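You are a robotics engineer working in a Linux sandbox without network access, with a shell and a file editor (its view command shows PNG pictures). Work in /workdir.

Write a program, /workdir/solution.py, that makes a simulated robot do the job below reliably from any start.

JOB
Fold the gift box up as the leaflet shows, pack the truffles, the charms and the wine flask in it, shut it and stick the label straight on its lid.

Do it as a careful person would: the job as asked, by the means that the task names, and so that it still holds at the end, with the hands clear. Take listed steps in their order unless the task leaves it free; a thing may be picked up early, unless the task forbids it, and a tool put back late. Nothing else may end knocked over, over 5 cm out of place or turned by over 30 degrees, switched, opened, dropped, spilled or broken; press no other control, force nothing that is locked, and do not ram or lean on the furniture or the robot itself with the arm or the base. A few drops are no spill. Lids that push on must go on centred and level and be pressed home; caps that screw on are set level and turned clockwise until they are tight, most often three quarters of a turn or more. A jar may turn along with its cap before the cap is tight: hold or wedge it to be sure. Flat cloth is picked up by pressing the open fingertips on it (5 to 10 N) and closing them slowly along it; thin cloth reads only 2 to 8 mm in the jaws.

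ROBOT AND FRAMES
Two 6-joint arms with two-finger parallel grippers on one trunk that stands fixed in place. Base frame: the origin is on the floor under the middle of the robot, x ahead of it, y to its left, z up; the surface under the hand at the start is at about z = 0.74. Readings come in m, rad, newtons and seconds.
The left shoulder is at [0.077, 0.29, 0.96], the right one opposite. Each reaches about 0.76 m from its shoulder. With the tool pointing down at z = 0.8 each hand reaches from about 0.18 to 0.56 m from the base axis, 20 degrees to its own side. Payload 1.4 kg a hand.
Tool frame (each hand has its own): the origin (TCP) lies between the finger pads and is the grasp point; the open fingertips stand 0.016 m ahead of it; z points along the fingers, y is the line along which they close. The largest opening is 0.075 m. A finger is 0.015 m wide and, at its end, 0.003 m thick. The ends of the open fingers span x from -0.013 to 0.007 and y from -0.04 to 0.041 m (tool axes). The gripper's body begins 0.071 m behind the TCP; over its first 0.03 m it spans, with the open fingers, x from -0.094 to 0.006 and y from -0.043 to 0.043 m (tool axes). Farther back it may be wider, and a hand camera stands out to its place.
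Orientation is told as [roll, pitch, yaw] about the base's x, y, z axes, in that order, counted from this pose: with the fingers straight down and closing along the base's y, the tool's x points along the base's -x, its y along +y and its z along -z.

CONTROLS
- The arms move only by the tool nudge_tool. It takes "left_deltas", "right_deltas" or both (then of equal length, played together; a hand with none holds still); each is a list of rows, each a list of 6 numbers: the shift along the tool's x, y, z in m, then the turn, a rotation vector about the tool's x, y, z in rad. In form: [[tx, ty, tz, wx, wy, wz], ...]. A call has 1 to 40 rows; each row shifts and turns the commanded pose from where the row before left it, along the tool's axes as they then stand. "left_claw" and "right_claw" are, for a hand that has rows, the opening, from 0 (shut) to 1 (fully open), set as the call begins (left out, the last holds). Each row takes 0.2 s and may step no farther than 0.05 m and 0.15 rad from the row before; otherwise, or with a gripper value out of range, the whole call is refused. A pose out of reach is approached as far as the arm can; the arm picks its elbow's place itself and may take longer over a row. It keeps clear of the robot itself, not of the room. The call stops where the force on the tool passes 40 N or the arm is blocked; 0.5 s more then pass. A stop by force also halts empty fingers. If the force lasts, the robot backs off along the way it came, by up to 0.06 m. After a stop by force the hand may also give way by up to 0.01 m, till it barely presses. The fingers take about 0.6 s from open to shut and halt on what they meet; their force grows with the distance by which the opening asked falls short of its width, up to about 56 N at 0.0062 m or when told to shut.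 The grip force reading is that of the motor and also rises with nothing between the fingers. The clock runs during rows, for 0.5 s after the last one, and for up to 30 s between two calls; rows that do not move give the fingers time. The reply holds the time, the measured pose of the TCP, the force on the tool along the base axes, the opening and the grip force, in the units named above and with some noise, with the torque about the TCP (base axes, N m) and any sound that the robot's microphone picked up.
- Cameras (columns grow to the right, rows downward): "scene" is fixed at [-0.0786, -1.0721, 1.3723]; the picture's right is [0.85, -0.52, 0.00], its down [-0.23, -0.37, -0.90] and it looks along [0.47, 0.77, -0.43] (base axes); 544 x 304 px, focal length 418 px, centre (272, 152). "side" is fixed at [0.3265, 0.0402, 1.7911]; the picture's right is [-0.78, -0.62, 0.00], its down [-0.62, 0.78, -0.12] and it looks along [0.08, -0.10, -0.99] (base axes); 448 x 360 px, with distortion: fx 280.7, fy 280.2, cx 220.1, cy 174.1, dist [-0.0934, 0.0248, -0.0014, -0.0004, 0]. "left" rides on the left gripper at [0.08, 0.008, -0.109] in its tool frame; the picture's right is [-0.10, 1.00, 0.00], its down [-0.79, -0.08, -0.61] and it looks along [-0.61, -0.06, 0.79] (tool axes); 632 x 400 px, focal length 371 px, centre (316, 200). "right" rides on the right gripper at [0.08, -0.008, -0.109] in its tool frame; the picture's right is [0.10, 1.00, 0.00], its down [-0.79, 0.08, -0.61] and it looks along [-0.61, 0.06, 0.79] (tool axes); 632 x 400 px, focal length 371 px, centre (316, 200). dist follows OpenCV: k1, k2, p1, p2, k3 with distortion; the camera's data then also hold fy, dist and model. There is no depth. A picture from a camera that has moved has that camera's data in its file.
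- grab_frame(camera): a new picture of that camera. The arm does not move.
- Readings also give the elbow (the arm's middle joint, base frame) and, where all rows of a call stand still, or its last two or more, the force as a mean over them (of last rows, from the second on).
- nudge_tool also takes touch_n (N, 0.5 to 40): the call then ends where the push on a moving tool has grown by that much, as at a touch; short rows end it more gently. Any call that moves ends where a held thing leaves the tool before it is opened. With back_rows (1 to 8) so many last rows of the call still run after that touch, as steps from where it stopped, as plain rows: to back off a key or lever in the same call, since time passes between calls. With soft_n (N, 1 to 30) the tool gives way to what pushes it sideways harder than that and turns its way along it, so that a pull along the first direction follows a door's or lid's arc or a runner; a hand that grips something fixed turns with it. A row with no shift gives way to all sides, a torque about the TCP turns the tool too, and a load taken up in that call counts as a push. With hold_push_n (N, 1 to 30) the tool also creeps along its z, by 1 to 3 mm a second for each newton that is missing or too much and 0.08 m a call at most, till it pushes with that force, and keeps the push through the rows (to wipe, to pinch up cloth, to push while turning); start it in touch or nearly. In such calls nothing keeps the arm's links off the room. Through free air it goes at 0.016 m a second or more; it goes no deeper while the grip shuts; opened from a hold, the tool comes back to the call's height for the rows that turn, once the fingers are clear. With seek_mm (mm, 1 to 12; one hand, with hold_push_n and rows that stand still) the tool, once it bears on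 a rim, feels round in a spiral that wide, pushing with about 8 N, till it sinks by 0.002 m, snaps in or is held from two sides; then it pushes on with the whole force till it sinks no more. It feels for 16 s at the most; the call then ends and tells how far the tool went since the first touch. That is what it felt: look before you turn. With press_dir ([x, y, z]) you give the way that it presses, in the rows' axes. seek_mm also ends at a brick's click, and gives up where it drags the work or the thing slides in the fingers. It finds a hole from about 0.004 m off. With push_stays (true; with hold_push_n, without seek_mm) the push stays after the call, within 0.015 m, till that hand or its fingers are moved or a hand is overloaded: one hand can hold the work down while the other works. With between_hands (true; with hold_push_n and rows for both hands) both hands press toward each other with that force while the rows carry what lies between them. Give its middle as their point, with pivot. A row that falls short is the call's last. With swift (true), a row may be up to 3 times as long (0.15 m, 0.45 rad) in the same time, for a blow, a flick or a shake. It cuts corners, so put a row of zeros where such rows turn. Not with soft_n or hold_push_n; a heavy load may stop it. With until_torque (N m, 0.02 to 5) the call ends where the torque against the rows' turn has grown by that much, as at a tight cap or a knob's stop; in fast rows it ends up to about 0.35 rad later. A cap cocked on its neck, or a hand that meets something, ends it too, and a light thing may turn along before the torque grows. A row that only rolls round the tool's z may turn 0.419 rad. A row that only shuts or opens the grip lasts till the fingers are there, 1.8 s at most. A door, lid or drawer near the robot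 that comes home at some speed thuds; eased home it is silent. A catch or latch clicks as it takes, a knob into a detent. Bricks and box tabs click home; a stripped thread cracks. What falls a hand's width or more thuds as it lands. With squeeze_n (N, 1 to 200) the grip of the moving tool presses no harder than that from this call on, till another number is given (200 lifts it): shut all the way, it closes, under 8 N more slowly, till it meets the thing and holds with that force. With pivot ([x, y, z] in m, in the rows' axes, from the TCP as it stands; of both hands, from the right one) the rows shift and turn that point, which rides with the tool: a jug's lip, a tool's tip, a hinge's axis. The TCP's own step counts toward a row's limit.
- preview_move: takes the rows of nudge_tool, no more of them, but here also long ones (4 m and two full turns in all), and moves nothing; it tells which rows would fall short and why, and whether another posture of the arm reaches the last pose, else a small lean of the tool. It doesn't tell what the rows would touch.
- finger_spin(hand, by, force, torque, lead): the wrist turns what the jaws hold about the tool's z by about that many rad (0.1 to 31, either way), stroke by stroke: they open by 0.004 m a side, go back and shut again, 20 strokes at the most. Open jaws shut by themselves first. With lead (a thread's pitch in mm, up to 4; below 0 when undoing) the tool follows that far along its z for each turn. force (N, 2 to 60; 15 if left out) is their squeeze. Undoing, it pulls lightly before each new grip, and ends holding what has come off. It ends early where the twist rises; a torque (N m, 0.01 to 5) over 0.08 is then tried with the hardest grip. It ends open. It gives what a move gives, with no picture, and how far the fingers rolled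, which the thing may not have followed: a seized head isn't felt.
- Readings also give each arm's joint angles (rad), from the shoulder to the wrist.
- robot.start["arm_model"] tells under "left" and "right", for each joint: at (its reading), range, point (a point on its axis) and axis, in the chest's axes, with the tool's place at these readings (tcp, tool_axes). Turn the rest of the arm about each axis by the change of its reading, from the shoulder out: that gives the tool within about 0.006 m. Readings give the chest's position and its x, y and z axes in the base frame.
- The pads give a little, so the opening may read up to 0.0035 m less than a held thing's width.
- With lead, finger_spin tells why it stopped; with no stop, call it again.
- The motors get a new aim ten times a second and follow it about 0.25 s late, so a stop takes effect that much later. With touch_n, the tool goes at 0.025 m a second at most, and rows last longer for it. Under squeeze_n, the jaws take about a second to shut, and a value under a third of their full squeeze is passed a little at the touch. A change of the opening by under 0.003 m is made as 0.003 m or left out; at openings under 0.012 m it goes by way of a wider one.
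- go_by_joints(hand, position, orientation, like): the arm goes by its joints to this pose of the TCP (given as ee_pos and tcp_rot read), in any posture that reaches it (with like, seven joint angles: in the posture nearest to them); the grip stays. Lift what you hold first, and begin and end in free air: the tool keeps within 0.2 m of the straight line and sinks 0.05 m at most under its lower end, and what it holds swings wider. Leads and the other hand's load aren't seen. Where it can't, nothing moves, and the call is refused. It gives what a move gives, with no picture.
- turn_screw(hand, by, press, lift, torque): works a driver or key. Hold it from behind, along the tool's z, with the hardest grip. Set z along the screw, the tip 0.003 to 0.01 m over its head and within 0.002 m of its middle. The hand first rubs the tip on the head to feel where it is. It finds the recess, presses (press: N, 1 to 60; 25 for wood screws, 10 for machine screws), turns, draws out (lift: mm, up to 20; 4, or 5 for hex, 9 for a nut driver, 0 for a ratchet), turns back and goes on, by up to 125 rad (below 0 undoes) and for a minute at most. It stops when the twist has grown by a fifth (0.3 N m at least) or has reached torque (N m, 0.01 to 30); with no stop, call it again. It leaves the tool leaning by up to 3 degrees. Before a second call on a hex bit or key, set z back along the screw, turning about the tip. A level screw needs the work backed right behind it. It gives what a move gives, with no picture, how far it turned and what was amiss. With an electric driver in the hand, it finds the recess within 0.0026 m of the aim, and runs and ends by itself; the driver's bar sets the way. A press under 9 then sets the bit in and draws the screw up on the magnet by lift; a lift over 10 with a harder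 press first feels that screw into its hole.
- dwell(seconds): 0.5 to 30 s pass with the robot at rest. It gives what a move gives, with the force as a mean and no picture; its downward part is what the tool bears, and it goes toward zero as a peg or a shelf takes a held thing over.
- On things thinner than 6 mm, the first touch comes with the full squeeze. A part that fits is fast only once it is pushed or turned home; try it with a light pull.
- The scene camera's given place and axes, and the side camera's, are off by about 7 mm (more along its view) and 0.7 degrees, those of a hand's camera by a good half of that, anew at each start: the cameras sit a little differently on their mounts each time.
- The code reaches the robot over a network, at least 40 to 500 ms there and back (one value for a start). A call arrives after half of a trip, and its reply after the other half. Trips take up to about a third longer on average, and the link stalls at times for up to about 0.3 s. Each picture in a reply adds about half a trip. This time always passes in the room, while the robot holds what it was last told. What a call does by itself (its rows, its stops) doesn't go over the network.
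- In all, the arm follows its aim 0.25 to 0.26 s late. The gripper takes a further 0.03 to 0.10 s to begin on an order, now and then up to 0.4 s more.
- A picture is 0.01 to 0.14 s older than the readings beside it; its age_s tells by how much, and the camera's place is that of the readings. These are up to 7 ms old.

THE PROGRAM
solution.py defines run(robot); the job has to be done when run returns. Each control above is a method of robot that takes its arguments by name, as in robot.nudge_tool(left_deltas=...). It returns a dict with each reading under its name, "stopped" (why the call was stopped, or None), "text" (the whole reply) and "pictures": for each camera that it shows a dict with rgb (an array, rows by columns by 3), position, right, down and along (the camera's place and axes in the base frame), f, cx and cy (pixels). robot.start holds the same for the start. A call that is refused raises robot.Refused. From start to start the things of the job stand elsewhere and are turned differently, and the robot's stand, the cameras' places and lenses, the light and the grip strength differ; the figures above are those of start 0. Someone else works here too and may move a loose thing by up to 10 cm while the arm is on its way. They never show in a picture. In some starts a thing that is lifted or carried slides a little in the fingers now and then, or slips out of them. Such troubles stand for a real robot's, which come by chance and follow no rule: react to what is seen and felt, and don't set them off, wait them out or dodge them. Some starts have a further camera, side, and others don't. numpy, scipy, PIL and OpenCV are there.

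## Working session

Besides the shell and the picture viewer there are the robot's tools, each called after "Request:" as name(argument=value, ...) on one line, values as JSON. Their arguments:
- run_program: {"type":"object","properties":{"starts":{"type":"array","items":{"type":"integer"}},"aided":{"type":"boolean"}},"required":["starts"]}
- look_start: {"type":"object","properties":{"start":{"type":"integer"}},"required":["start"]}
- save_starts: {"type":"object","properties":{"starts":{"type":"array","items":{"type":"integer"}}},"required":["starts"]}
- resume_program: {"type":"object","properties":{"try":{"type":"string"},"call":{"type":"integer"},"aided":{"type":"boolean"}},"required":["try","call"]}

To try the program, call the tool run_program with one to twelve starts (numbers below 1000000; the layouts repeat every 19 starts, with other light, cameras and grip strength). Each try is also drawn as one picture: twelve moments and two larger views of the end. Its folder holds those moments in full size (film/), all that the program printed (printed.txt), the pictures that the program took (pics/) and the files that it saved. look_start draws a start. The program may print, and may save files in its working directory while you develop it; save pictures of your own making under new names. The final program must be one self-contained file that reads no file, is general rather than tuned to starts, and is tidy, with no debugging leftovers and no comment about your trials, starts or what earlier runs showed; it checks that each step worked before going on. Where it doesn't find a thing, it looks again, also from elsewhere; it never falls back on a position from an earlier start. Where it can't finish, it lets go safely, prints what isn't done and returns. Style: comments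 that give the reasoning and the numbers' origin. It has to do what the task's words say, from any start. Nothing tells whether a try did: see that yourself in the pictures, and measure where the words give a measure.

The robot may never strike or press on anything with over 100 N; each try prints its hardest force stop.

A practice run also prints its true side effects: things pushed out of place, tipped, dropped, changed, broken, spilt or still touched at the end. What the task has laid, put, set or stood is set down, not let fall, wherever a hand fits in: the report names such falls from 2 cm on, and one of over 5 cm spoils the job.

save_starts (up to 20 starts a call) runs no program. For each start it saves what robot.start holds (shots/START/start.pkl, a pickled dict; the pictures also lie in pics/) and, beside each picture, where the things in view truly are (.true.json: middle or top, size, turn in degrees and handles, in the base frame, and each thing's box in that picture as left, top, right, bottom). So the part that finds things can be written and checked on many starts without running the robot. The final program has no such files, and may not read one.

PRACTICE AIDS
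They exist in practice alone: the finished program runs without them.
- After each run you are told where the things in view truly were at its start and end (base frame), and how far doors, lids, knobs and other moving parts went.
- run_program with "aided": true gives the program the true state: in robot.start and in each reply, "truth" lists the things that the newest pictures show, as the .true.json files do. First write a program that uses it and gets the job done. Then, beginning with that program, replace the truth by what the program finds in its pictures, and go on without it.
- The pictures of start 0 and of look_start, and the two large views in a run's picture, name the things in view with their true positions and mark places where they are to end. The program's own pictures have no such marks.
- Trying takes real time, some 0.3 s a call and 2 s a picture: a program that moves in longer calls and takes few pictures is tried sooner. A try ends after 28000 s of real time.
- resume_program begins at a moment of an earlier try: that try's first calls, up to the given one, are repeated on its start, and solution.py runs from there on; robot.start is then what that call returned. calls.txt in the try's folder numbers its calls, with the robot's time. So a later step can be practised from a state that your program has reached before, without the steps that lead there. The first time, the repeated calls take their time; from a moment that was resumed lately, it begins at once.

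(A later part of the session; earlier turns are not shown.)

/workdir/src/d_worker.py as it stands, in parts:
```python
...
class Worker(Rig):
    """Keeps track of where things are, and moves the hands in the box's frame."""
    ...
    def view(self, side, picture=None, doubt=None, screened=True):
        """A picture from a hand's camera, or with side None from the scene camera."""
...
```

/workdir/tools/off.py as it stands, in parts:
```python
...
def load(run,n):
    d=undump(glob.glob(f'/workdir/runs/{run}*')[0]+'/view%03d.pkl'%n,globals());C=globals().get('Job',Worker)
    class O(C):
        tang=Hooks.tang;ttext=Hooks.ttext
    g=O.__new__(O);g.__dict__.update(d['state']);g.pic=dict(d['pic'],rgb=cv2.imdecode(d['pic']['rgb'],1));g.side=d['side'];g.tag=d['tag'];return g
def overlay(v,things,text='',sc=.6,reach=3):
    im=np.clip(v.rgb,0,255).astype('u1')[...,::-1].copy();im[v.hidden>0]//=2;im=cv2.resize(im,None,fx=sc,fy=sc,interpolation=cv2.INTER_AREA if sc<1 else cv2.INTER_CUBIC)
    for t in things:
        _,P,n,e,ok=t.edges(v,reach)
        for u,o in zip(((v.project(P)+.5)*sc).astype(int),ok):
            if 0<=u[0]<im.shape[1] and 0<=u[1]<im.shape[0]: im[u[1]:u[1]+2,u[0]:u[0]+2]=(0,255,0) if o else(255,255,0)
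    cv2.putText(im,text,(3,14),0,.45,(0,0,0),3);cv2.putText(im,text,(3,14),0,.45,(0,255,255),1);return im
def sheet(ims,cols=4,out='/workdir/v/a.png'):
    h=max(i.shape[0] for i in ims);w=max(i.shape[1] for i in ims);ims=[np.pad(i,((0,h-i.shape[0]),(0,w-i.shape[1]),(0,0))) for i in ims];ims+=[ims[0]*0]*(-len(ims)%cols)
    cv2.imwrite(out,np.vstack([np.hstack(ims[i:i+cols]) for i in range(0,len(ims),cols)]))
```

```bash
cd /workdir; cat src/c_vision.py; cat tools/off.py tools/items.py src/x_dev.py
```

```text
# ---------------------------------------------------------------- seeing

# Each colour test is about 1 higher on its thing than on what lies around it. They use
# ratios, of the channels or of neighbouring pixels, so shade and exposure matter little.

def red_card(r, g, b):
    """The card gives 0.24 here, wood 0.03; the last term leaves out the mauve walls."""
    red = (r + b - 2 * g - 2 * np.maximum(b - g - 0.15 * (r - g), 0)) / (r + g + b + 30)
    return np.clip(red / 0.24, 0, 1)


def grey(r, g, b):
    """The feeder and the tray give about 0, wood -0.12."""
    return np.clip((b - r) / (r + g + b + 30), -0.14, 0.03) / 0.12


def teal(r, g, b):
    return np.clip((g + b - 2 * r) / (r + g + b + 30) / 0.2, 0, 1)


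def dark(r, g, b):
    """The truffles' lid is half as bright as the tray at most; its shaded sides count little more."""
    value = np.maximum(np.maximum(r, g), b) + 20
    depth = np.log(np.percentile(value, 97) / value)
    return np.minimum(1.3 * depth, 0.75 + 0.2 * depth)


def gilt(r, g, b):
    """Thin lines that are brighter and yellower than their ground."""
    lines = cv2.morphologyEx(np.log(r + 20) - 0.5 * np.log(b + 20), cv2.MORPH_TOPHAT, np.ones((7, 7), np.uint8))
    return np.clip(cv2.dilate(lines, np.ones((3, 3), np.uint8)) / 0.25, 0, 1)


def amber(r, g, b):
    """The wine gives 0.2 or more, wood 0.1; the last term leaves out the card."""
    return np.clip((r - b) / (r + g + b + 30), 0.06, 0.2) / 0.14 - 2 * np.maximum(red_card(r, g, b) - 0.5, 0)


def paper(r, g, b):
    """The flask's label is three or four times as bright in blue as the wine round it."""
    return 0.8 * np.log(b + 20)


def white(r, g, b):
    """Steep, since in sunlight the feeder's top is nearly as bright as the label."""
    return 2.5 * np.log(np.minimum(np.minimum(r, g), b) + 20)


def robot_hulls(arm):
    """Convex pieces that cover an arm and its hand, in the base frame."""
    hand = [apply(arm.true(), hull) for hull in hand_hulls(arm.width)]
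    joints = arm.chain.forward(arm.q + arm.offsets)[2]
    joints = [joints[0] * (1, 1, 0) + (0, 0, 870), *joints[1:5], hand[-2].mean(0)]
    cube = corners(*[(-42, 42)] * 3)
    return hand + [np.vstack([a + cube, b + cube]) for a, b in zip(joints, joints[1:])]


def camera_pose(picture):
    R = np.array([picture["right"], picture["down"], picture["along"]]).T
    return pose(Rotation.from_matrix(R).as_matrix(), 1e3 * np.array(picture["position"]))


class View:
    """A picture and its camera's pose T, which may be off by `doubt` (mm, degrees).

    `pivot` is the point about which the two doubts are independent.
    """

    def __init__(self, picture, T, pivot, doubt):
        rgb = np.asarray(picture["rgb"])
        self.f = np.array([picture["f"], picture.get("fy", picture["f"])], float)
        self.centre = np.array([picture["cx"], picture["cy"]]) - 0.5
        if picture.get("dist") is not None:
            K = np.array([[self.f[0], 0, self.centre[0]], [0, self.f[1], self.centre[1]], [0, 0, 1]])
            rgb = cv2.undistort(rgb, K, np.array(picture["dist"], float))
        self.rgb = cv2.GaussianBlur(rgb.astype(np.float32), (0, 0), 0.7)
        self.T, self.pivot, self.doubt = T, np.array(pivot, float), doubt
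        self.hidden = np.zeros(rgb.shape[:2], np.uint8)
        self._tested = {}

    def test(self, colour):
        """The picture under a colour test, NaN where something stands in the way."""
        if colour not in self._tested:
            values = colour(*np.moveaxis(self.rgb, 2, 0))
            self._tested[colour] = np.where(self.hidden > 0, np.nan, values)
        return self._tested[colour]

    def pixels(self, local):
        return local[..., :2] / np.maximum(local[..., 2:], 1e-3) * self.f + self.centre

    def project(self, points):
        return self.pixels(apply(inv(self.T), points))

    def paint(self, mask, points):
        """Fills in the convex hull of the points, cut off just before the lens."""
        local = apply(inv(self.T), points)
        seen, behind = local[local[:, 2] >= 15], local[local[:, 2] < 15]
        if len(seen):
            a, b = seen[:, None], behind[None]
            cuts = a + (b - a) * (a[..., 2:] - 15) / (a[..., 2:] - b[..., 2:])
            uv = self.pixels(np.vstack([seen, cuts.reshape(-1, 3)]))
            cv2.fillConvexPoly(mask, cv2.convexHull(np.round(8 * uv).astype(np.int32)), 1, shift=3)

    def hide(self, hulls, margin):
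        mask = np.zeros_like(self.hidden)
        for hull in hulls:
            self.paint(mask, hull)
        self.hidden |= cv2.dilate(mask, np.ones((2 * margin + 1,) * 2, np.uint8))
        self._tested = {}


def sample(image, uv, order=1, outside=np.nan):
    return map_coordinates(image, [uv[..., 1], uv[..., 0]], order=order, cval=outside)


class Thing:
    """Something to find by its silhouette: convex panels, a colour test and a pose.

    Each panel is a slab between the two `heights`. Unless it is `solid`, only its faces
    have the colour.
    """

    def __init__(self, panels, colour, heights, solid=True):
        self.panels, self.colour, self.heights, self.solid = panels, colour, heights, solid
        self.frame, self.angles = planar(0, 0, 0), {}
        self.marks = [self]             # what it is known by, seen from near
        self.outline, self.rim, self.inside = {}, {}, {}
        for name, (_, _, _, outline) in panels.items():
            points = self.outline[name] = np.c_[outline, np.zeros(len(outline))]
            rim = []
            for a, b in zip(points, np.roll(points, -1, 0)):
                length = np.linalg.norm(b - a)
                along = (b - a) / length
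                out = np.cross(along, (0, 0, 1))
                out *= np.sign(out @ (a - points.mean(0)))
                rim += [(a + u * along, along, out) for u in np.arange(2.5, length - 1, 4)]
            self.rim[name] = np.array(rim)
            low, high = points.min(0), points.max(0)
            counts = np.maximum(np.round(np.sqrt((high - low) / 3)), 1)
            grid = corners(*[l + (h - l) * (np.arange(n) + 0.5) / n
                             for l, h, n in zip(low, high, counts)])
            p, _, out = self.rim[name].transpose(1, 0, 2)
            self.inside[name] = grid[(((grid[:, None] - p) * out).sum(2) < 0).all(1)]

    def __copy__(self):
        twin = object.__new__(Thing)
        twin.__dict__.update(self.__dict__, angles=dict(self.angles))
        return twin

    @classmethod
    def block(cls, size, colour, heights):
        x, y = size[0] / 2, size[1] / 2
        return cls({"body": (None, None, None, _both([(-x, y), (x, y)]))}, colour, heights)

    def hulls(self):
        return [apply(self.frame @ T, np.vstack([self.outline[name] + (0, 0, z) for z in self.heights]))
                for name, T in panel_poses(self.angles, self.panels).items()]

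    def cover(self, view):
        mask = np.zeros_like(view.hidden)
        for hull in self.hulls():
            under, over = np.split(hull, 2)
            facing = (view.T[:3, 3] - under[0]) @ (over[0] - under[0]) > 0
            view.paint(mask, hull if self.solid else over if facing else under)
        return mask

    def hangs_on(self, name, crease):
        while name is not None and name != crease:
            name = self.panels[name][0]
        return name is not None

    def silhouette(self, view):
        """Points on it: their panels, places, pixels and outward normals in the picture."""
        names, rims = [], []
        for k, (name, T) in enumerate(panel_poses(self.angles, self.panels).items()):
            T = self.frame @ T
            rim = self.rim[name] @ T[:3, :3].T
            rim[:, 0] += T[:3, 3]
            # Of the slab's two faces, that one bounds the picture whose edge lies farther out.
            eye = view.T[:3, 3] - rim[:, 0]
            upper = (eye @ T[:3, 2] > 0) ^ (self.solid & ((eye * rim[:, 2]).sum(1) > 0))
            rim[:, 0] += np.where(upper, *self.heights[::-1])[:, None] * T[:3, 2]
            names += [k] * len(rim)
            rims.append(rim)
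        points, along, out = np.vstack(rims).transpose(1, 0, 2)
        uv = view.project(points)
        normal = (view.project(points + along) - uv)[:, ::-1] * (1, -1)
        normal /= np.linalg.norm(normal, axis=1, keepdims=True) + 1e-9
        normal *= np.sign(((view.project(points + out) - uv) * normal).sum(1))[:, None]
        # Narrow slits show the card's own colour, so an edge needs some room outside it.
        taken = self.cover(view) | view.hidden
        free = apply(inv(view.T), points)[:, 2] > 40
        for gap in (2, 4, 8):
            free &= sample(taken, uv + gap * normal, 0, 1) == 0
        return np.array(names)[free], points[free], uv[free], normal[free]

    def edges(self, view, reach):
        """For each point of the silhouette, how far out the colour ends, within `reach` px."""
        names, points, uv, normal = self.silhouette(view)
        steps = np.arange(-reach - 2, reach + 2.1)
        profile = sample(view.test(self.colour), uv[:, None] + steps[:, None] * normal[:, None])
        drop = np.nan_to_num(profile[:, :-2] - profile[:, 2:])
        k = 1 + (drop[:, 1:-1] * (1 - 0.5 * np.abs(steps[2:-2]) / reach)).argmax(1)
        before, peak, after = (drop[np.arange(len(k)), k + i] for i in (-1, 0, 1))
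        fraction = np.clip(0.5 * (before - after) / np.minimum(before - 2 * peak + after, -1e-6), -1, 1)
        found = peak > 0.15
        return names, points, normal, steps[1:-1][k] + fraction, found

    def fit(self, views, doubt, creases=None, reaches=(24, 16, 10, 6, 4, 3, 3)):
        """Moves the thing, its creases and the cameras till the silhouettes lie on the edges.

        `doubt` is that of its place and turn, `creases` = {name: doubt}. Gives the share
        of the silhouette that then lies on an edge.
        """
        creases = creases or {}
        sigma = np.array([doubt[0], doubt[0], doubt[1], *creases.values()]
                         + [d for view in views for d in view.doubt for _ in range(3)], float)
        moved = np.zeros(len(sigma))
        for reach in reaches:
            rows, errors, scales = [], [], []
            for k, view in enumerate(views):
                names, points, normal, error, found = self.edges(view, reach)
                J, depth = self._slopes(view, names, points, normal, creases)
                row = np.zeros((len(J), len(sigma)))
                first = 3 + len(creases)
                row[:, :first], row[:, first + 6 * k:first + 6 * k + 6] = J[:, :first], J[:, first:]
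                rows.append(row[found])
                errors.append(error[found])
                # Half a pixel from the picture and 0.7 mm from the outline's measures.
                scales.append(np.hypot(0.5, 0.7 * view.f[0] / depth[found]))
            J, error, scale = np.vstack(rows), np.concatenate(errors), np.concatenate(scales)
            step = np.zeros(len(sigma))
            for _ in range(4):
                # Neighbouring points err alike, so five of them count as one.
                slack = np.maximum(reach / 3, scale)
                weight = 0.2 / slack ** 2 / (1 + ((error - J @ step) / slack) ** 2)
                H = J.T @ (J * weight[:, None]) + np.diag(sigma ** -2.0)
                step = np.linalg.solve(H, J.T @ (weight * error) - moved / sigma ** 2)
            moved += step
            self.frame = pose(None, (*step[:2], 0)) @ self.frame @ pose(turn_z(step[2]))
            for name, turn in zip(creases, step[3:]):
                self.angles[name] = self.angles.get(name, 0.0) + turn
            for view, change in zip(views, step[3 + len(creases):].reshape(-1, 6)):
                view.T = pose(None, change[:3]) @ about(view.pivot, change[3:]) @ view.T
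                view.pivot = view.pivot + change[:3]
        self.covariance = np.linalg.inv(H)
        on_edge = np.concatenate([self.edges(view, 3)[4] for view in views])
        return on_edge.mean() if len(on_edge) >= 12 else 0.0

    def _slopes(self, view, names, points, normal, creases):
        """Pixels by which each point moves outward per mm or degree of each unknown."""
        local = apply(inv(view.T), points)
        slope = normal * view.f / local[:, 2:]
        slope = np.c_[slope, -(slope * local[:, :2]).sum(1) / local[:, 2]] @ view.T[:3, :3].T

        def turning(centre):
            return np.radians(np.cross(points - centre, slope))

        columns = [slope[:, :2], turning(self.frame[:3, 3])[:, 2]]
        poses = panel_poses(self.angles, self.panels)
        for crease in creases:
            parent, point, axis, _ = self.panels[crease]
            T = self.frame @ poses[parent]
            rides = np.array([self.hangs_on(name, crease) for name in self.panels])[names]
            columns.append(rides * (turning(apply(T, (*point, 1))) @ (T[:3, :2] @ axis)))
        return np.column_stack(columns + [-slope, -turning(view.pivot)]), local[:, 2]

    def search(self, views, span, turn, step=10.0, turn_step=6.0, strict=0.0):
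        """Tries poses all round the present one, and keeps that which stands out best.

        Gives by how much its colour test exceeds that just outside its silhouette, less
        `strict` times the scatter out there, which tells against the corner of a larger thing.
        """
        poses = panel_poses(self.angles, self.panels)
        top = (0, 0, self.heights[1])
        inside = np.vstack([apply(poses[name], grid + top) for name, grid in self.inside.items()])
        ring = np.vstack([apply(poses[name], rim[::4, 0] + 1.2 * step * rim[::4, 2] + (0, 0, z))
                          for name, rim in self.rim.items() for z in self.heights])
        probes = []
        for view in views:
            wide = copy.copy(view)      # takes in what may come into view at other poses
            wide.f = view.f / 2
            free = sample(self.cover(wide), wide.project(apply(self.frame, ring)), 0, 1) == 0
            probes.append((view, inside, ring[free]))
        shifts = corners(*[np.arange(-span, span + 1, step)] * 2, [0])[:, None]
        best, start = -np.inf, self.frame
        for yaw in np.arange(-turn, turn + 1, turn_step):
            frame, score = start @ pose(turn_z(yaw)), 0
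            for view, *groups in probes:
                means, seen = [], 1.0
                for points in groups:
                    values = sample(view.test(self.colour), view.project(apply(frame, points) + shifts), 0)
                    count = np.isfinite(values).sum(1)
                    means.append(np.nansum(values, 1) / np.maximum(count, 1))
                    seen = np.minimum(seen, count / max(len(points), 1))
                scatter = np.sqrt(np.nansum((values - means[1][:, None]) ** 2, 1) / np.maximum(count, 1))
                score = score + (means[0] - means[1] - strict * scatter) * np.sqrt(seen) / len(views)
            if score.max() > best:
                best, self.frame = score.max(), pose(None, shifts[score.argmax(), 0]) @ frame
< truncated lines 302-305 >
... the model but not in both."""
        total = 0.0
        for view in views:
            colour, cover = view.test(self.colour), self.cover(view) > 0
            wrong = (cover & (colour < 0.5)) | (~cover & (colour > 0.5))
            depth = np.linalg.norm(self.frame[:3, 3] - view.T[:3, 3])
            total += wrong.sum() * (depth / view.f[0] / 10) ** 2
        return total

    def cut_edge(self, view, name):
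        """The length, in cm, over which a panel's brown cut edge shows as a line across the colour."""
        T = self.frame @ panel_poses(self.angles, self.panels)[name]
        points, along, _ = self.rim[name].transpose(1, 0, 2)
        points = points + (0, 0, np.mean(self.heights))
        uv = view.project(apply(T, points))
        normal = (view.project(apply(T, points + along)) - uv)[:, ::-1] * (1, -1)
        normal /= np.linalg.norm(normal, axis=1, keepdims=True) + 1e-9
        profile = sample(view.test(self.colour), uv[:, None] + np.arange(-10, 11)[:, None] * normal[:, None])
        dip = np.nan_to_num(np.minimum(profile[:, :-12], profile[:, 12:]) - profile[:, 6:-6])
        return 0.4 * np.clip(2 * dip.max(1), 0, 1).sum()

    def measure(self, views, crease, turns):
        """Changes a crease by that of the turns which fits best; a tie goes to the least.

        Red card before red card has no silhouette, but its cut edge shows to the first view.
        """
        expected, costs = self.angles.get(crease, 0.0), []
        for turn in turns:
            self.angles[crease] = expected + turn
            lines = sum(self.cut_edge(view, crease) for view in views[:1])
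            costs.append(self.mismatch(views) - lines + 0.01 * abs(turn))
        self.angles[crease] = expected + turns[np.argmin(costs)]


def finger_apex(view, guess):
    """The top of a fingertip that stands against red card, near the pixel `guess`."""
    x, y = np.round(guess).astype(int) - 30
    patch = view.rgb[y:y + 60, x:x + 60]
    if red_card(*patch[:8].reshape(-1, 3).T).min() < 0.4:
        return None
    patch = cv2.resize(patch[..., 0], None, fx=4, fy=4, interpolation=cv2.INTER_CUBIC)
    dark, bright = np.percentile(patch[-40:], 12), np.median(patch[:40])
    mask = cv2.morphologyEx((patch < (dark + bright) / 2).astype(np.uint8), cv2.MORPH_OPEN,
                            np.ones((7, 7), np.uint8))
    count, labels = cv2.connectedComponents(mask)
    if bright < 1.5 * dark + 10 or count < 2:
        return None
    rows, columns = np.nonzero(labels == 1 + np.bincount(labels[-8:].ravel(), minlength=count)[1:].argmax())
    top = rows.min()
    if not 20 < top < 200:
        return None
    middle = columns[(rows > top + 4) & (rows < top + 12)].mean()
    return np.array([x + (middle + 0.5) / 4, y + top / 4]) - 0.5


def camera_place(view, mount, width):
    """Where a hand camera sits in the tool frame, from the two open fingertips, or None."""
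    half, rays = width / 2 + 1.75, []
    for g in (-1, 1):
        apex = finger_apex(view, view.pixels(apply(inv(mount), (6, g * half, 15.3))))
        if apex is None:
            return None
        rays.append(mount[:3, :3] @ np.r_[(apex - view.centre) / view.f, 1])
    lengths = np.linalg.lstsq(np.c_[-rays[0], rays[1]], (0, 2 * half, 0), rcond=None)[0]
    place = (6, 0, 15.3) - (rays[0] * lengths[0] + rays[1] * lengths[1]) / 2
    return place if np.linalg.norm(place - mount[:3, 3]) < 14 else None


def make_goods():
    """The three goods in the order of packing, as measured; each is long along its Y."""
    # The flask's wine shows at its shoulder and round a white label; its neck is gilt.
    flask = Thing({"body": (None, None, None, _both([(-23, 39), (23, 39)])),
                   "neck": (None, None, None, [(-7, 39), (7, 39), (7, 61), (-7, 61)])}, amber, (10, 21))
    flask.inside["body"] = np.vstack([corners((-16, -6, 6, 16), (-33, -29, 30, 34), [0]),
                                      corners((-20, 20), (-15, 0, 15), [0])])
    flask.inside["neck"] = corners((-3, 3), [50], [0])
    label = [(-17, -29), (17, -29), (17, 19.5), (-17, 19.5)]
    flask.marks.insert(0, Thing({"body": (None, None, None, label)}, paper, (21, 21)))
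    # Shadows are as dark as the truffles' box, but a gilt line runs round its lid.
    truffles = Thing.block((50, 105), dark, (5, 22))
    line = Thing.block((45.5, 100), gilt, (22, 22))
    line.inside["body"] = line.rim["body"][:, 0] - 1.2 * line.rim["body"][:, 2]
    truffles.marks = [line]
    return {"truffles": truffles,
            "charms": Thing.block((50, 80), teal, (5, 21)),
            "wine flask": flask}
"""offline access to saved views: from off import *"""
import sys,os,glob,json,time
os.makedirs('/tmp/fake',exist_ok=True);os.chdir('/tmp/fake')
exec(''.join(open(f).read() for f in sorted(glob.glob('/workdir/src/[a-x]_*.py'))));os.chdir('/workdir')
def load(run,n):
    d=undump(glob.glob(f'/workdir/runs/{run}*')[0]+'/view%03d.pkl'%n,globals());C=globals().get('Job',Worker)
    class O(C):
        tang=Hooks.tang;ttext=Hooks.ttext
    g=O.__new__(O);g.__dict__.update(d['state']);g.pic=dict(d['pic'],rgb=cv2.imdecode(d['pic']['rgb'],1));g.side=d['side'];g.tag=d['tag'];return g
def overlay(v,things,text='',sc=.6,reach=3):
    im=np.clip(v.rgb,0,255).astype('u1')[...,::-1].copy();im[v.hidden>0]//=2;im=cv2.resize(im,None,fx=sc,fy=sc,interpolation=cv2.INTER_AREA if sc<1 else cv2.INTER_CUBIC)
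    for t in things:
        _,P,n,e,ok=t.edges(v,reach)
        for u,o in zip(((v.project(P)+.5)*sc).astype(int),ok):
            if 0<=u[0]<im.shape[1] and 0<=u[1]<im.shape[0]: im[u[1]:u[1]+2,u[0]:u[0]+2]=(0,255,0) if o else(255,255,0)
    cv2.putText(im,text,(3,14),0,.45,(0,0,0),3);cv2.putText(im,text,(3,14),0,.45,(0,255,255),1);return im
def sheet(ims,cols=4,out='/workdir/v/a.png'):
    h=max(i.shape[0] for i in ims);w=max(i.shape[1] for i in ims);ims=[np.pad(i,((0,h-i.shape[0]),(0,w-i.shape[1]),(0,0))) for i in ims];ims+=[ims[0]*0]*(-len(ims)%cols)
    cv2.imwrite(out,np.vstack([np.hstack(ims[i:i+cols]) for i in range(0,len(ims),cols)]))
import sys;sys.path.insert(0,'/workdir/tools')
from off import *
ims=[]
for run in sys.argv[1:]:
  for f in sorted(glob.glob(f'/workdir/runs/{run}*/view*.pkl')):
    n=int(f[-7:-4]);g=load(run,n)
    if g.tag!='pack_item' or g.side!=LEFT or not hasattr(g,'goods'): continue
    A=g.arm[1];z=apply(A.true(),TIP)[2]-TABLE_Z
    if abs(z-145)<4 and A.width>70: continue
    name=list(g.goods)[int(g.stack>10)+int(g.stack>30)];fr=g.goods[name].frame;g.goods=make_goods();it=g.goods[name];it.frame=fr;far=A.width<20;V=[]
    def view(side,picture=None,doubt=None,screened=True): V.append(Worker.view(g,side,g.pic,doubt));return V[-1]
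    g.view=view;m=it.marks[0]
    ok=g.spot_item(it,*((222,180) if far else (18,10)));t=g.truth[name]
    c=apply(it.frame,(0,11*(name=='wine flask'),0))[:2]-1e3*np.array(t['centre'][:2])
    if os.environ.get('I',name[0])==name[0]: print(run[:3],n,name[:4],'FC'[not far],int(ok),np.round(g.sc,2).tolist(),c.round())
    ims.append(overlay(V[0],[m],'%s %d %d'%(run[:3],n,ok),.3))
sheet(ims,6)

import pickle,sys,io,time
np.set_printoptions(precision=1,floatmode='fixed',suppress=True,linewidth=170)
LOG=open('dbg.txt','w')
def dbg(*a): print(*a,file=LOG,flush=True)
SHORT={'front wall':('F','front'),'back wall':('B','back'),'lid':('L','lid'),'tuck flap':('T','tuck')}
for s_ in NAME:
    for n_,k_,p_ in(('front ear','fe','front ear'),('back ear','be','back ear'),('outer wall','o','outer'),('wall top','t','top'),('inner wall','i','inner'),('lid wing','w','wing')): SHORT[NAME[s_]+' '+n_]=(NAME[s_][0]+k_,(p_,s_))
CODE={v[1]:v[0] for v in SHORT.values()}
def xyy(T): return np.array([T[0,3],T[1,3],yaw_of(T)])
def tframe(t,z=TABLE_Z): return planar(t['centre'][0]*1e3,t['centre'][1]*1e3,(t['yaw']+270)%360-180,z)
class _P(pickle.Pickler):
    def persistent_id(s,o):
        if (isinstance(o,type) or type(o).__name__=='function') and globals().get(getattr(o,'__name__',None)) is o: return o.__name__
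def dump(o,f): _P(open(f,'wb')).dump(o)
def undump(f,G=None):
    class U(pickle.Unpickler):
        def persistent_load(s,n): return (G or globals())[n]
    return U(open(f,'rb')).load()
def jpg(p): return dict(p,rgb=cv2.imencode('.png',np.asarray(p['rgb']))[1])
class Hooks:
    base=0;nview=0;keep=True
    def init_dev(s): s.truth={};s.note(s.robot.start)
    def note(s,r):
        for t in r.get('truth') or []: s.truth[t['name']]=dict(t,seen=r.get('time_s'))
        s.now=r.get('time_s') or getattr(s,'now',0)
    def tang(s): return {SHORT[n[9:]][1]:t['now'] for n,t in s.truth.items() if n[9:] in SHORT}
    def ttext(s):
        old={SHORT[n[9:]][1] for n,t in s.truth.items() if n[9:] in SHORT and (t['seen'] or 0)<s.now-.01};o=['%s%s%.0f'%(CODE[k],'=~'[k in old],v) for k,v in s.tang().items() if abs(v)>1.9];t=s.truth.get('gift box')
        if 'back' in old and t:
            for h in NAME:
                e=s.truth.get('gift box %s back ear'%NAME[h])
                if e and ('back ear',h) not in old:
                    p=apply(inv(tframe(t)),1e3*np.array(e['centre']));B=np.arange(30,100,.5);o.append('b=%.0f'%B[np.abs(56.5+36.2*cosd(B)-25.4*sind(e['now'])*sind(B)-p[0]).argmin()]);break
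        return ' '.join(sorted(o))+(' box(%.0f %.0f y%.0f t%.0f)'%(*xyy(tframe(t)),t['tilt']) if t else '')
    def call(s,tool,**k):
        r=super().call(tool,**k);s.reply=r;s.note(r)
        ex=[l for l in r['text'].split('\n') if l and not l.startswith(('left_','right_','chest','time_s','left joints','right joints','stops so far'))]
        if ex and tool!='grab_frame': dbg('   !!',' '.join(ex)[:200])
        return r
    def view(s,side,picture=None,doubt=None,screened=True):
        name=NAME.get(side,'scene')
        if not picture: r=s.robot.grab_frame(camera=name);s.note(r);picture=r['pictures'][name]
        if s.keep: s.nview+=1;dump(dict(side=side,pic=jpg(picture),state=s.state(),tag=getattr(s,'stage','')),'view%03d.pkl'%s.nview)
        return super().view(side,picture,doubt,screened)
    def state(s): return {k:v for k,v in s.__dict__.items() if k not in('robot','reply','watch','split')}
    def save(s,name):
        dump(s.state(),name+'.pkl');dbg('SAVED',name,'call',s.base+s.robot._n-1,'t=%.0f'%s.now)

def sh(a):
    return ' '.join('LR'[x<0] if x in(1,-1) and isinstance(x,int) else x if isinstance(x,str) else CODE.get(x,'') if isinstance(x,tuple) and isinstance(x[0],str) else '' for x in a if not isinstance(x,(dict,np.ndarray,Way,Thing,list)) and not callable(x))
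def traced(name):
    def f(s,*a,**k):
        if 'both' in s.__dict__: return getattr(super(Dev,s),name)(*a,**k)
        old=getattr(s,'stage','');s.stage=name;c=s.base+s.robot._n-1
        if s.keep: dump(s.state(),'c%d.pkl'%c)
        try: r=getattr(super(Dev,s),name)(*a,**k)
        except Trouble as t: dbg('%.0f c%d'%(s.now,c),name,sh(a),'TROUBLE',t,'|',s.ttext());raise
        finally: s.stage=old
        if name not in s.quiet: dbg('%.0f c%d'%(s.now,c),name,sh(a),'|',s.ttext())
        return r
    return f
class Dev(Hooks,Job):
    quiet=()
    def __init__(s,robot,state=None,base=0):
        if state:
            s.__dict__.update(undump('/workdir/runs/'+state+'.pkl'));s.robot=robot;s.base=base;s.note(robot.start)
        else: Job.__init__(s,robot);s.init_dev()
    def err(s,thing,name,mod=360,turn=0):
        t=s.truth.get(name)
        if not t: return ''
        e=xyy(thing.frame)-xyy(tframe(t));e[2]=(e[2]+turn+mod/2)%mod-mod/2;return '%s e(%.1f %.1f y%.1f)'%(name[-5:],*e)
    def aerr(s):
        T=s.tang();return ' '.join('%s%+.0f'%(CODE[k],s.box.angles.get(k,0)-v) for k,v in T.items() if abs(s.box.angles.get(k,0)-v)>2.5)
    def look(s,side,*a,**k):
        r=super().look(side,*a,**k);dbg('    look','LR'[side<0],'v%d q%.2f'%(s.nview-1,getattr(s,'q_',0)),s.err(s.box,'gift box')[5:],s.aerr(),'sh',s.arm[side].shift);return r
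    watch=()
    split=()
    def play(s,paths,*a,**k):
        if s.stage in s.split and len(paths)==1 and len(next(iter(paths.values())))>1:
            (h,W),=paths.items()
            for w in W:
                r=s.play({h:[w]},*a,**k)
                if r: break
            return r
        r=super().play(paths,*a,**k)
        if s.stage in s.watch:
            o=[]
            for h in paths:
                A=s.arm[h];F=inv(s.frame(h));o.append('%s %s>%s F%s w%.0f'%('LR'[h<0],apply(F,A.way.p).round().astype(int),apply(F@A.true(),A.way.point).round().astype(int),A.felt.round().astype(int),A.width))
            dbg('      c%d'%(s.base+s.robot._n-1),*o,'|',s.ttext())
        return r
    stage=''
    def settle(s,side,way,frame,opening=None):
        a=s.arm[side];s.go(side,[way.but(rest=SETTLE)],opening,frame);d=np.linalg.norm(a.read[:3,3]-a.told[:3,3])
        if d>2.5: dbg('    settle off %.1f'%d)
        if d>4: a.rebase(a.read)
    def match(s,views,*a):
        r=super().match(views,*a);s.q_=np.concatenate([s.box.edges(v,3)[4] for v in views]).mean() if hasattr(views[0],'T') else 1
        if not r: dbg('    nomatch v%d %.2f'%(s.nview-1,s.q_))
        return r
    def calibrate(s):
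        super().calibrate();dbg('%.0f cal'%s.now,s.err(s.box,'gift box'),*[np.degrees(a.offsets) for a in s.arm.values()])
    def survey(s):
        super().survey();dbg('%.0f survey'%s.now,s.err(s.tray,'gift tray',180),s.err(s.feeder,'label feeder',90))
    def find_item(s,item):
        r=super().find_item(item);n=[k for k,v in s.goods.items() if v is item][0];dbg('    item v%d'%s.nview,s.err(item,n,180,90*(n=='wine flask')));return r
    def lg(s,*a): dbg('    ',*a,'v%d'%s.nview,np.round(getattr(s,'sc',0),2).tolist())
    def has_moved(s,views):
        b=copy.copy(s.box);q=b.fit([copy.copy(v) for v in views],(8,3),reaches=(8,6,4,3,3));r=super().has_moved(views)
        if r or q<.85: dbg('    moved',r,'v%d %.2f'%(s.nview,q),(xyy(b.frame)-xyy(s.box.frame)).round())
        return r
    def label_on_lid(s):
        r=super().label_on_lid();t=s.truth.get('label');dbg('    onlid v%d'%s.nview,xyy(r),'true',xyy(inv(tframe(s.truth['gift box']))@tframe(t)) if t else '');return r
    def lies_in_box(s,*a):
        r=super().lies_in_box(*a);s.lg('inbox',r);return r
    def find_label(s):
        super().find_label();dbg('    label v%d'%s.nview,s.err(s.label,'label',180),'sh',s.arm[-1].shift)
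    def main(s,first=0,last=99):
        for k,(what,step) in list(enumerate(s.steps()))[first:last+1]:
            try: step()
            except (Trouble,s.robot.Refused) as t: print('STOP',what,t);dbg('STOP',what,t);return False
            s.save('s%d'%(k+1))
        if last>=99: s.stand_back()
        dbg('END',s.ttext(),*[(n,t['centre'],t['yaw'],t['tilt']) for n,t in s.truth.items() if n in('truffles','charms','wine flask','label')]);return True
for n_ in 'make_room lift_front flip fold_back_ear fold_front_ear raise_flap pinch_wall overfold_front set_front take_lid roll_wall lock_wall seat_wall carry pack_item fold_wing fold_tuck close_lid peel_label lay_label press_label'.split(): setattr(Dev,n_,traced(n_))
```

```bash
cd /workdir; cat > /tmp/a.py <<'E'
import sys;sys.path.insert(0,'/workdir/tools')
from off import *
ims=[]
for n in (57,58,59,60,61,64,66,68,71):
    g=load('109_start93',n)
    v=Worker.view(g,g.side,g.pic)
    it=g.goods['truffles']
    print(n,g.side,{k:(np.round(1e3*np.array(g.truth[k]['centre'])).tolist(),g.truth[k]['yaw']) for k in('truffles','charms','wine flask') if k in g.truth})
    ims.append(overlay(v,[it],str(n),.5))
sheet(ims,3)
E
python3 /tmp/a.py; grep -i -E "moved|push|someone" runs/109_start93/printed.txt | head
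```

```text
57 None {'truffles': ([460.0, 230.0, 753.0], -72.0), 'charms': ([379.0, 203.0, 753.0], -72.0), 'wine flask': ([541.0, 255.0, 755.0], 18.0)}
58 1 {'truffles': ([460.0, 230.0, 753.0], -72.0), 'charms': ([379.0, 203.0, 753.0], -72.0), 'wine flask': ([541.0, 255.0, 755.0], 18.0)}
59 1 {'truffles': ([460.0, 230.0, 753.0], -72.0), 'charms': ([379.0, 203.0, 753.0], -72.0), 'wine flask': ([541.0, 255.0, 755.0], 18.0)}
60 1 {'truffles': ([460.0, 230.0, 753.0], -72.0), 'charms': ([379.0, 203.0, 753.0], -72.0), 'wine flask': ([541.0, 255.0, 755.0], 18.0)}
61 None {'truffles': ([460.0, 230.0, 753.0], -72.0), 'charms': ([268.0, 109.0, 873.0], -64.0), 'wine flask': ([541.0, 255.0, 755.0], 18.0)}
64 1 {'truffles': ([460.0, 230.0, 753.0], -72.0), 'charms': ([381.0, 204.0, 753.0], -71.0), 'wine flask': ([541.0, 255.0, 755.0], 18.0)}
66 1 {'truffles': ([460.0, 230.0, 753.0], -72.0), 'charms': ([381.0, 204.0, 753.0], -71.0), 'wine flask': ([541.0, 255.0, 755.0], 18.0)}
68 1 {'truffles': ([460.0, 230.0, 753.0], -72.0), 'charms': ([382.0, -67.0, 751.0], -66.0), 'wine flask': ([541.0, 255.0, 755.0], 18.0)}
71 1 {'truffles': ([460.0, 230.0, 753.0], -72.0), 'charms': ([382.0, -67.0, 751.0], -66.0), 'wine flask': ([541.0, 255.0, 755.0], 18.0)}
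```

View /workdir/v/a.png

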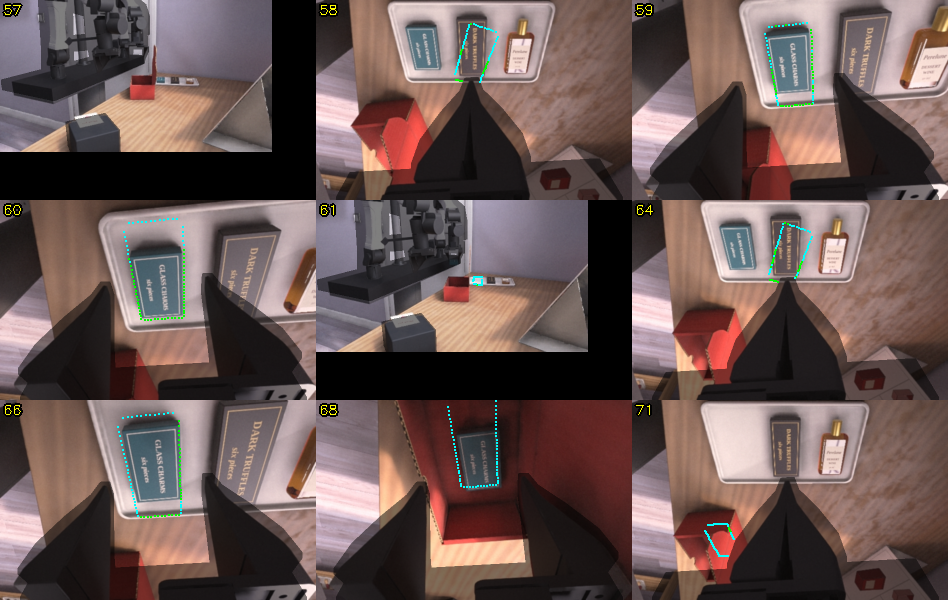

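```bash
cd /workdir; cat src/d_worker.py
```

```text
# ---------------------------------------------------------------- eye and hand together

BASE = np.eye(4)
SETTLE = 8          # rows at rest: after a quick move the hand arrives a second after its readings
WALL_BEYOND_TRAY = 185      # the table ends 150 mm or more left of the tray's middle, short of a wall
NEAR, FAR = (-30, 150, 145), (-40, 205, 165)    # places to look from; FAR takes in a whole side flap


class Worker(Rig):
    """Keeps track of where things are, and moves the hands in the box's frame."""

    def __init__(self, robot):
        super().__init__(robot)
        self.box = Thing(PANELS, red_card, CARD, solid=False)
        self.tray = Thing.block((270, 150), grey, (0, 12))
        self.feeder = Thing.block((120, 118), grey, (0, 75))
        self.scene = camera_pose(robot.start["pictures"]["scene"])
        self.screens = []               # hulls that hide parts of the box from the cameras
        self.room = [0.0, 1e3]          # x between which the table is free
        self.holds = {}                 # side: (the box frame that it keeps to, its waypoint)
        for arm in self.arm.values():
            arm.mount = inv(arm.read) @ camera_pose(robot.start["pictures"][arm.name])

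    # ------------------------------------------------------------ moving

    def frame(self, side):
        """A hand that holds the box must not follow each new estimate, or it would drag it."""
        return self.holds[side][0] if side in self.holds else self.box.frame

    def go(self, side, ways, opening=None, frame=None, **options):
        self.both({side: ways}, None if opening is None else {side: opening}, frame, **options)

    def both(self, paths, opening=None, frame=None, **options):
        paths = {s: [way.within(self.frame(s) if frame is None else frame) for way in path]
                 for s, path in paths.items()}
        why = self.play(paths, opening, **options)
        if why:
            raise Trouble(why)

    def wait(self, seconds):
        self.call("dwell", seconds=seconds)

    def park(self, *sides):
        """Out of the other arm's way, over the tray or the feeder."""
        self.both({s: [Way(attitude(-25 * s, 0, 10 * s), (310, 320 * s, TABLE_Z + 170))]
                   for s in sides}, frame=BASE)

    def pinches(self, side):
        """Whether there is card between the shut jaws: one layer reads 2 mm, a rolled wall 9."""
        return 1 < self.arm[side].width < 14

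    def withdraw(self, side):
        """Draws a hand back along its fingers and up, from wherever it has got to."""
        arm = self.arm[side]
        arm.rebase(arm.told)
        if self.pinches(side):
            self.play({side: [arm.way.but(rest=3)]}, {side: 28})
        self.holds.pop(side, None)
        if arm.way.p[2] < TABLE_Z + 160:
            way = arm.way.but(back=70, step=15)
            self.play({side: [way, way.but((0, 30 * side, max(0, TABLE_Z + 130 - way.p[2])))]})

    def leaning(self, side, ways, frame):
        """The first of the waypoints that is in reach, with the wrist leant toward the shoulder if need be."""
        for lean, way in itertools.product((0, 5, 10, 15, 20, 27, 35), ways):
            toward = apply(inv(frame), self.arm[side].chain.points[0]) - way.p
            axis = np.cross((0, 0, 1), toward) / np.linalg.norm(toward[:2])
            leant = way.but(R=expm(np.radians(lean) * axis) @ way.R)
            if self.arm[side].reaches([leant], frame):
                return leant
        raise Trouble("a place is out of the %s arm's reach" % NAME[side])

    def touch(self, side, R, xy, height=0.0, point=TIP, force=10.0):
        """Presses on something of known height, and corrects the arm's height by it."""
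        arm = self.arm[side]
        for _ in range(5):
            self.go(side, [Way(R, (*xy, height + 4), point, step=12),
                           Way(R, (*xy, height), point, (0, 0, -force), step=4, rest=2)])
            T = arm.true()
            low = apply(T, lowest(T[:3, :3], arm.width))[2] - TABLE_Z
            push = max(arm.felt[2], 0)
            # The links bend by 0.13 mm a newton, which the motors don't read.
            arm.shift[2] += height - low - 0.13 * push + (push < 4)
            if push >= 4:
                return
        raise Trouble("the fingers don't find the table")

    # ------------------------------------------------------------ looking

    def view(self, side, picture=None, doubt=None, screened=True):
        """A picture from a hand's camera, or with side None from the scene camera."""
        name = NAME.get(side, "scene")
        picture = picture or self.robot.grab_frame(camera=name)["pictures"][name]
        if side is None:
            view = View(picture, self.scene, self.box.frame[:3, 3], doubt or (1.5, 0.2))
            view.hide([SHELF], 3)
        else:
            arm = self.arm[side]
            T = pose(None, -arm.shift) @ arm.true()
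            view = View(picture, T @ arm.mount, apply(T, TIP), doubt or (4.0, 0.7))
            view.hide([apply(T, hull) for hull in hand_hulls(arm.width)[:-2]], 6)
        others = [hull for s in NAME if s != side for hull in robot_hulls(self.arm[s])]
        view.hide(others + self.screens * screened, 2 if side is None else 8)
        return view

    def settle(self, side, way, frame, opening=None):
        """Goes to a waypoint in free air, and comes to rest there for a picture."""
        self.go(side, [way.but(rest=SETTLE)], opening, frame)
        arm = self.arm[side]
        if np.linalg.norm(arm.read[:3, 3] - arm.told[:3, 3]) > 4:       # it has lost count
            arm.rebase(arm.read)

    def aim(self, side, R, target, distance, opening=OPENING):
        """Puts a point of the base frame into the upper half of a hand's picture, above the fingers."""
        point = apply(self.arm[side].mount, (0, -0.24 * distance, distance))
        ways = [Way(turn_z(turn) @ R, target, point) for turn in (0, 20, -20)]
        T = self.leaning(side, ways, BASE).pose()
        self.settle(side, Way(T[:3, :3], apply(T, TIP)), BASE, opening)

    def glance(self, side, screened=True):
        """A view that is trusted, so that what it shows is placed relative to the hand."""
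        view = self.view(side, doubt=(2.0, 0.2), screened=screened)
        view.T, view.pivot = pose(None, self.arm[side].shift) @ view.T, view.pivot + self.arm[side].shift
        return view

    def adopt(self, side, view):
        """Takes over what a fit has found of the error in a hand's place."""
        arm = self.arm[side]
        arm.correct(view.pivot - apply(arm.true(), TIP))

    def look(self, side, creases=None, spot=NEAR):
        """Finds the box anew with a hand's camera, from that hand's side, and the scene camera.

        `creases` = {name: how far its angle may be off}. Gives the two views.
        """
        for k in range(3):
            X, Y, Z = spot
            lean = max(0, 14 - (Y - 150) / 4)       # near the box the other arm needs room
            ways = [Way(attitude(yaw * side, 0, lean * side), (X + ahead, side * (Y + 15 * k), Z + 30 * k))
                    for yaw in (-90, -75, -60) for ahead in (0, 25, 50, 80)]
            self.settle(side, self.leaning(side, ways, self.box.frame), self.box.frame, OPENING)
            views, before = [self.view(side), self.view(None)], copy.copy(self.box)
            if self.match(views, creases or {}, k):
                self.adopt(side, views[0])
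                return views
            self.box = before
        raise Trouble("the box isn't seen")

    def has_moved(self, views):
        """Whether the views fail to show the box where it stood."""
        seen = copy.copy(self.box)
        on_edge = seen.fit(views, (8, 3), reaches=(8, 6, 4, 3, 3))
        return on_edge < 0.6 or np.linalg.norm((seen.frame - self.box.frame)[:3, 3]) > 12

    def match(self, views, creases, lost):
        """Fits the box to the views: first coarsely by area, then finely by its edges."""
        if lost:
            self.box.search(views, 40 if self.holds else 120, 18)
        for crease, doubt in creases.items():
            if doubt >= 8:
                self.box.measure(views, crease, np.arange(-4 * doubt, 4 * doubt + 1, 4))
        return self.box.fit(views, (8, 3), creases) > 0.7

    # ------------------------------------------------------------ finding the way about

    def calibrate(self):
        """Finds the blank, and from several views of it the errors of joints and cameras."""
        pictures = self.robot.start["pictures"]
        self.box.frame = planar(370, -40, 0)    # the middle of what both hands can reach
        views = [self.view(s, pictures[NAME[s]], (12, 4)) for s in NAME]
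        self.box.search(views + [self.view(None, pictures["scene"])], 190, 54, 12)
        self.park(LEFT, RIGHT)
        for _ in range(3):
            scene = self.view(None, doubt=(10, 0.8))
            self.box.search([scene], 110, 30)
            self.box.fit([scene], (30, 10), reaches=(8, 6, 4, 3, 3))
            guess, sights = self.box.frame, []
            for s in NAME:
                self.sight_blank(s, guess, sights)
            enough = all(sum(sight[0] == s for sight in sights) >= 3 for s in NAME)
            if enough and self.solve_offsets(guess, sights) < 5:
                break
        else:
            raise Trouble("the views of the blank don't agree")
        scene = self.view(None, doubt=(12, 0.8))
        self.box.fit([scene], (0.5, 0.2), reaches=(10, 8, 6, 4, 3, 3))
        self.scene = scene.T

    def sight_blank(self, s, guess, sights):
        """Adds views from one hand: its readings and its camera's pose over the blank."""
        arm, places = self.arm[s], []
        target = (np.clip(guess[0, 3], 330, 400), guess[1, 3] + 40 * s, TABLE_Z)
        for yaw, lean_x, lean_y, distance in ((-45, -15, 0, 320), (0, 0, 25, 300), (-45, 0, 40, 300),
                                              (-90, 0, 25, 270), (-90, -5, 0, 250)):
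            self.aim(s, attitude(s * yaw, lean_x, s * lean_y), target, distance)
            view, blank = self.view(s, doubt=(30, 10)), copy.copy(self.box)
            places.append(camera_place(view, arm.mount, arm.width))
            if places[-1] is not None:
                arm.mount[:3, 3] = np.median([p for p in places if p is not None], axis=0)
            for span in (70, 40, 40):
                blank.search([view], span, 12)
                if blank.fit([view], (0.01, 0.01), reaches=(45, 35, 25, 16, 10, 6, 4, 3, 3)) > 0.8:
                    # Beside the picture's own doubt, sag and play give 1.5 mm and half a degree.
                    doubt = blank.covariance[3:, 3:] + np.diag([1.5] * 3 + [0.5] * 3) ** 2
                    sights.append((s, arm.q, arm.read, inv(blank.frame) @ view.T,
                                   np.linalg.inv(np.linalg.cholesky(doubt))))
                    self.solve_offsets(guess, sights)
                    break
        self.park(s)

    def solve_offsets(self, guess, sights):
        """Sets the joint offsets and the blank's pose that explain the views best.

        Gives the worst miss, in standard deviations.
        """

        def unpack(x):
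            offsets = {LEFT: np.radians(x[:6]), RIGHT: np.radians(x[6:12])}
            return offsets, pose(None, (*x[12:14], 0)) @ guess @ pose(turn_z(x[14]))

        def misses(x):
            offsets, blank = unpack(x)
            rows = []
            for s, q, read, camera, weight in sights:
                chain, seen = self.arm[s].chain, blank @ camera @ inv(self.arm[s].mount)
                T = chain.forward(q + offsets[s])[0] @ inv(chain.forward(q)[0]) @ read
                turn = np.degrees(logm(T[:3, :3] @ seen[:3, :3].T))
                rows.append(weight @ np.r_[apply(T, TIP) - apply(seen, TIP), turn])
            return np.concatenate(rows)

        # Offsets are of a few degrees; the scene camera places the blank within 15 mm.
        prior = np.array([2, 2, 2.5, 3, 2, 4] * 2 + [15, 15, 1.0])
        x = least_squares(lambda x: np.r_[misses(x), x / prior], np.zeros(15)).x
        offsets, self.box.frame = unpack(x)
        for s, arm in self.arm.items():
            arm.offsets = offsets[s]
            arm.rebase(arm.told)
        return np.abs(misses(x)).max()

    def survey(self):
        """Finds the tray and the label feeder, which the folding has to keep clear of."""
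        self.tray.frame, self.feeder.frame = planar(400, 290, 0), planar(440, -430, 0)
        for s, thing, yaw in ((LEFT, self.tray, -90), (RIGHT, self.feeder, 0)):
            thing.search([self.view(None)], 170, 36)
            for k in range(4):
                self.aim(s, attitude(yaw), apply(thing.frame, (0, 0, thing.heights[1])), 340)
                thing.frame = planar(*thing.frame[:2, 3], 0)
                views = [self.view(s), self.view(None)]
                thing.search(views, 100 + 30 * k, 42)
                if thing.fit(views[:1], (15, 8)) > 0.6:
                    break
            else:
                raise Trouble("the tray or the label feeder isn't found")
            self.park(s)
        self.screens = self.feeder.hulls()
        # The table reaches at least as near as the things on it. The leaflet stands at its back.
        x = np.vstack(self.box.hulls())[:, 0]
        self.room = [min(x.min(), np.vstack(self.tray.hulls() + self.screens)[:, 0].min()),
                     max(x.max() + 20, 665)]

    # ------------------------------------------------------------ choosing where to work

    def rehearse(self, work):
        """Plays `work` on a stand-in that only takes notes, in the box's frame.

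        Gives each hand's waypoints, and points that the hands will sweep.
        """
        ways, widths, swept = {s: [] for s in NAME}, {s: 40 for s in NAME}, []

        def note(paths, opening=None, frame=None, **_):
            stand_in.clicks += 1
            widths.update(opening or {})
            for s, path in paths.items() if frame is None else ():
                swept.extend(apply(way.pose(), hand_points(widths[s])) for way in path)
                for way in path:
                    if not ways[s] or way.but(step=25).rows_from(ways[s][-1]) > 1:
                        ways[s].append(way)

        stand_in = copy.copy(self)
        stand_in.box, stand_in.holds, stand_in.both = copy.copy(self.box), dict(self.holds), note
        stand_in.wait = stand_in.touch = stand_in.look = lambda *_, **__: []
        stand_in.pinches = lambda _: True
        work(stand_in)
        return ways, np.vstack(swept)

    def find_place(self, preferred, work):
        """The box frame nearest to `preferred` = (x, y, yaw) in which `work` can be done."""
        ways, swept = self.rehearse(work)
        outermost = swept[cv2.convexHull(swept[:, :2].astype(np.float32), returnPoints=False)[:, 0]]
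        swept = np.unique(4 * np.round(swept[swept[:, 2] < 90] / 4), axis=0)
        card = np.vstack([apply(T, self.box.rim[name][:, 0])
                          for name, T in panel_poses(self.box.angles).items()])
        # The goods stand 25 mm high on the tray, and the label overhangs the feeder by 23.
        blocks = [(self.tray.frame, corners((-135, 135), (-75, 75), (-99, 12))),
                  (self.tray.frame, corners((-112, 112), (-55, 55), (-99, 25))),
                  (self.feeder.frame, corners((-83, 60), (-60, 60), (-99, 76)))]

        def cost(place):
            frame = planar(*place)
            short = [self.arm[s].shortfall(ways[s], frame, 6, 40) for s in NAME]
            short += [8 - clearance(apply(inv(T) @ frame, np.vstack([swept, card])), block)
                      for T, block in blocks]
            short += [min(self.room[0], 270) - apply(frame, self.box.outline["floor"])[:, 0].min(),
                      apply(frame, card)[:, 0].max() - self.room[1],
                      apply(frame, outermost)[:, 1].max() - self.tray.frame[1, 3] - WALL_BEYOND_TRAY]
            return 10 * np.maximum(short, 0).sum() + np.linalg.norm((place - preferred) * (1, 0.4, 2.5))

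        start = np.array([preferred[0] + 15, self.box.frame[1, 3], preferred[2]])
        simplex = start + np.vstack([(0, 0, 0), np.diag([25, 40, 8])])
        return planar(*minimize(cost, start, method="Nelder-Mead", options={
            "initial_simplex": simplex, "xatol": 2, "fatol": 4, "maxfev": 90}).x)
```

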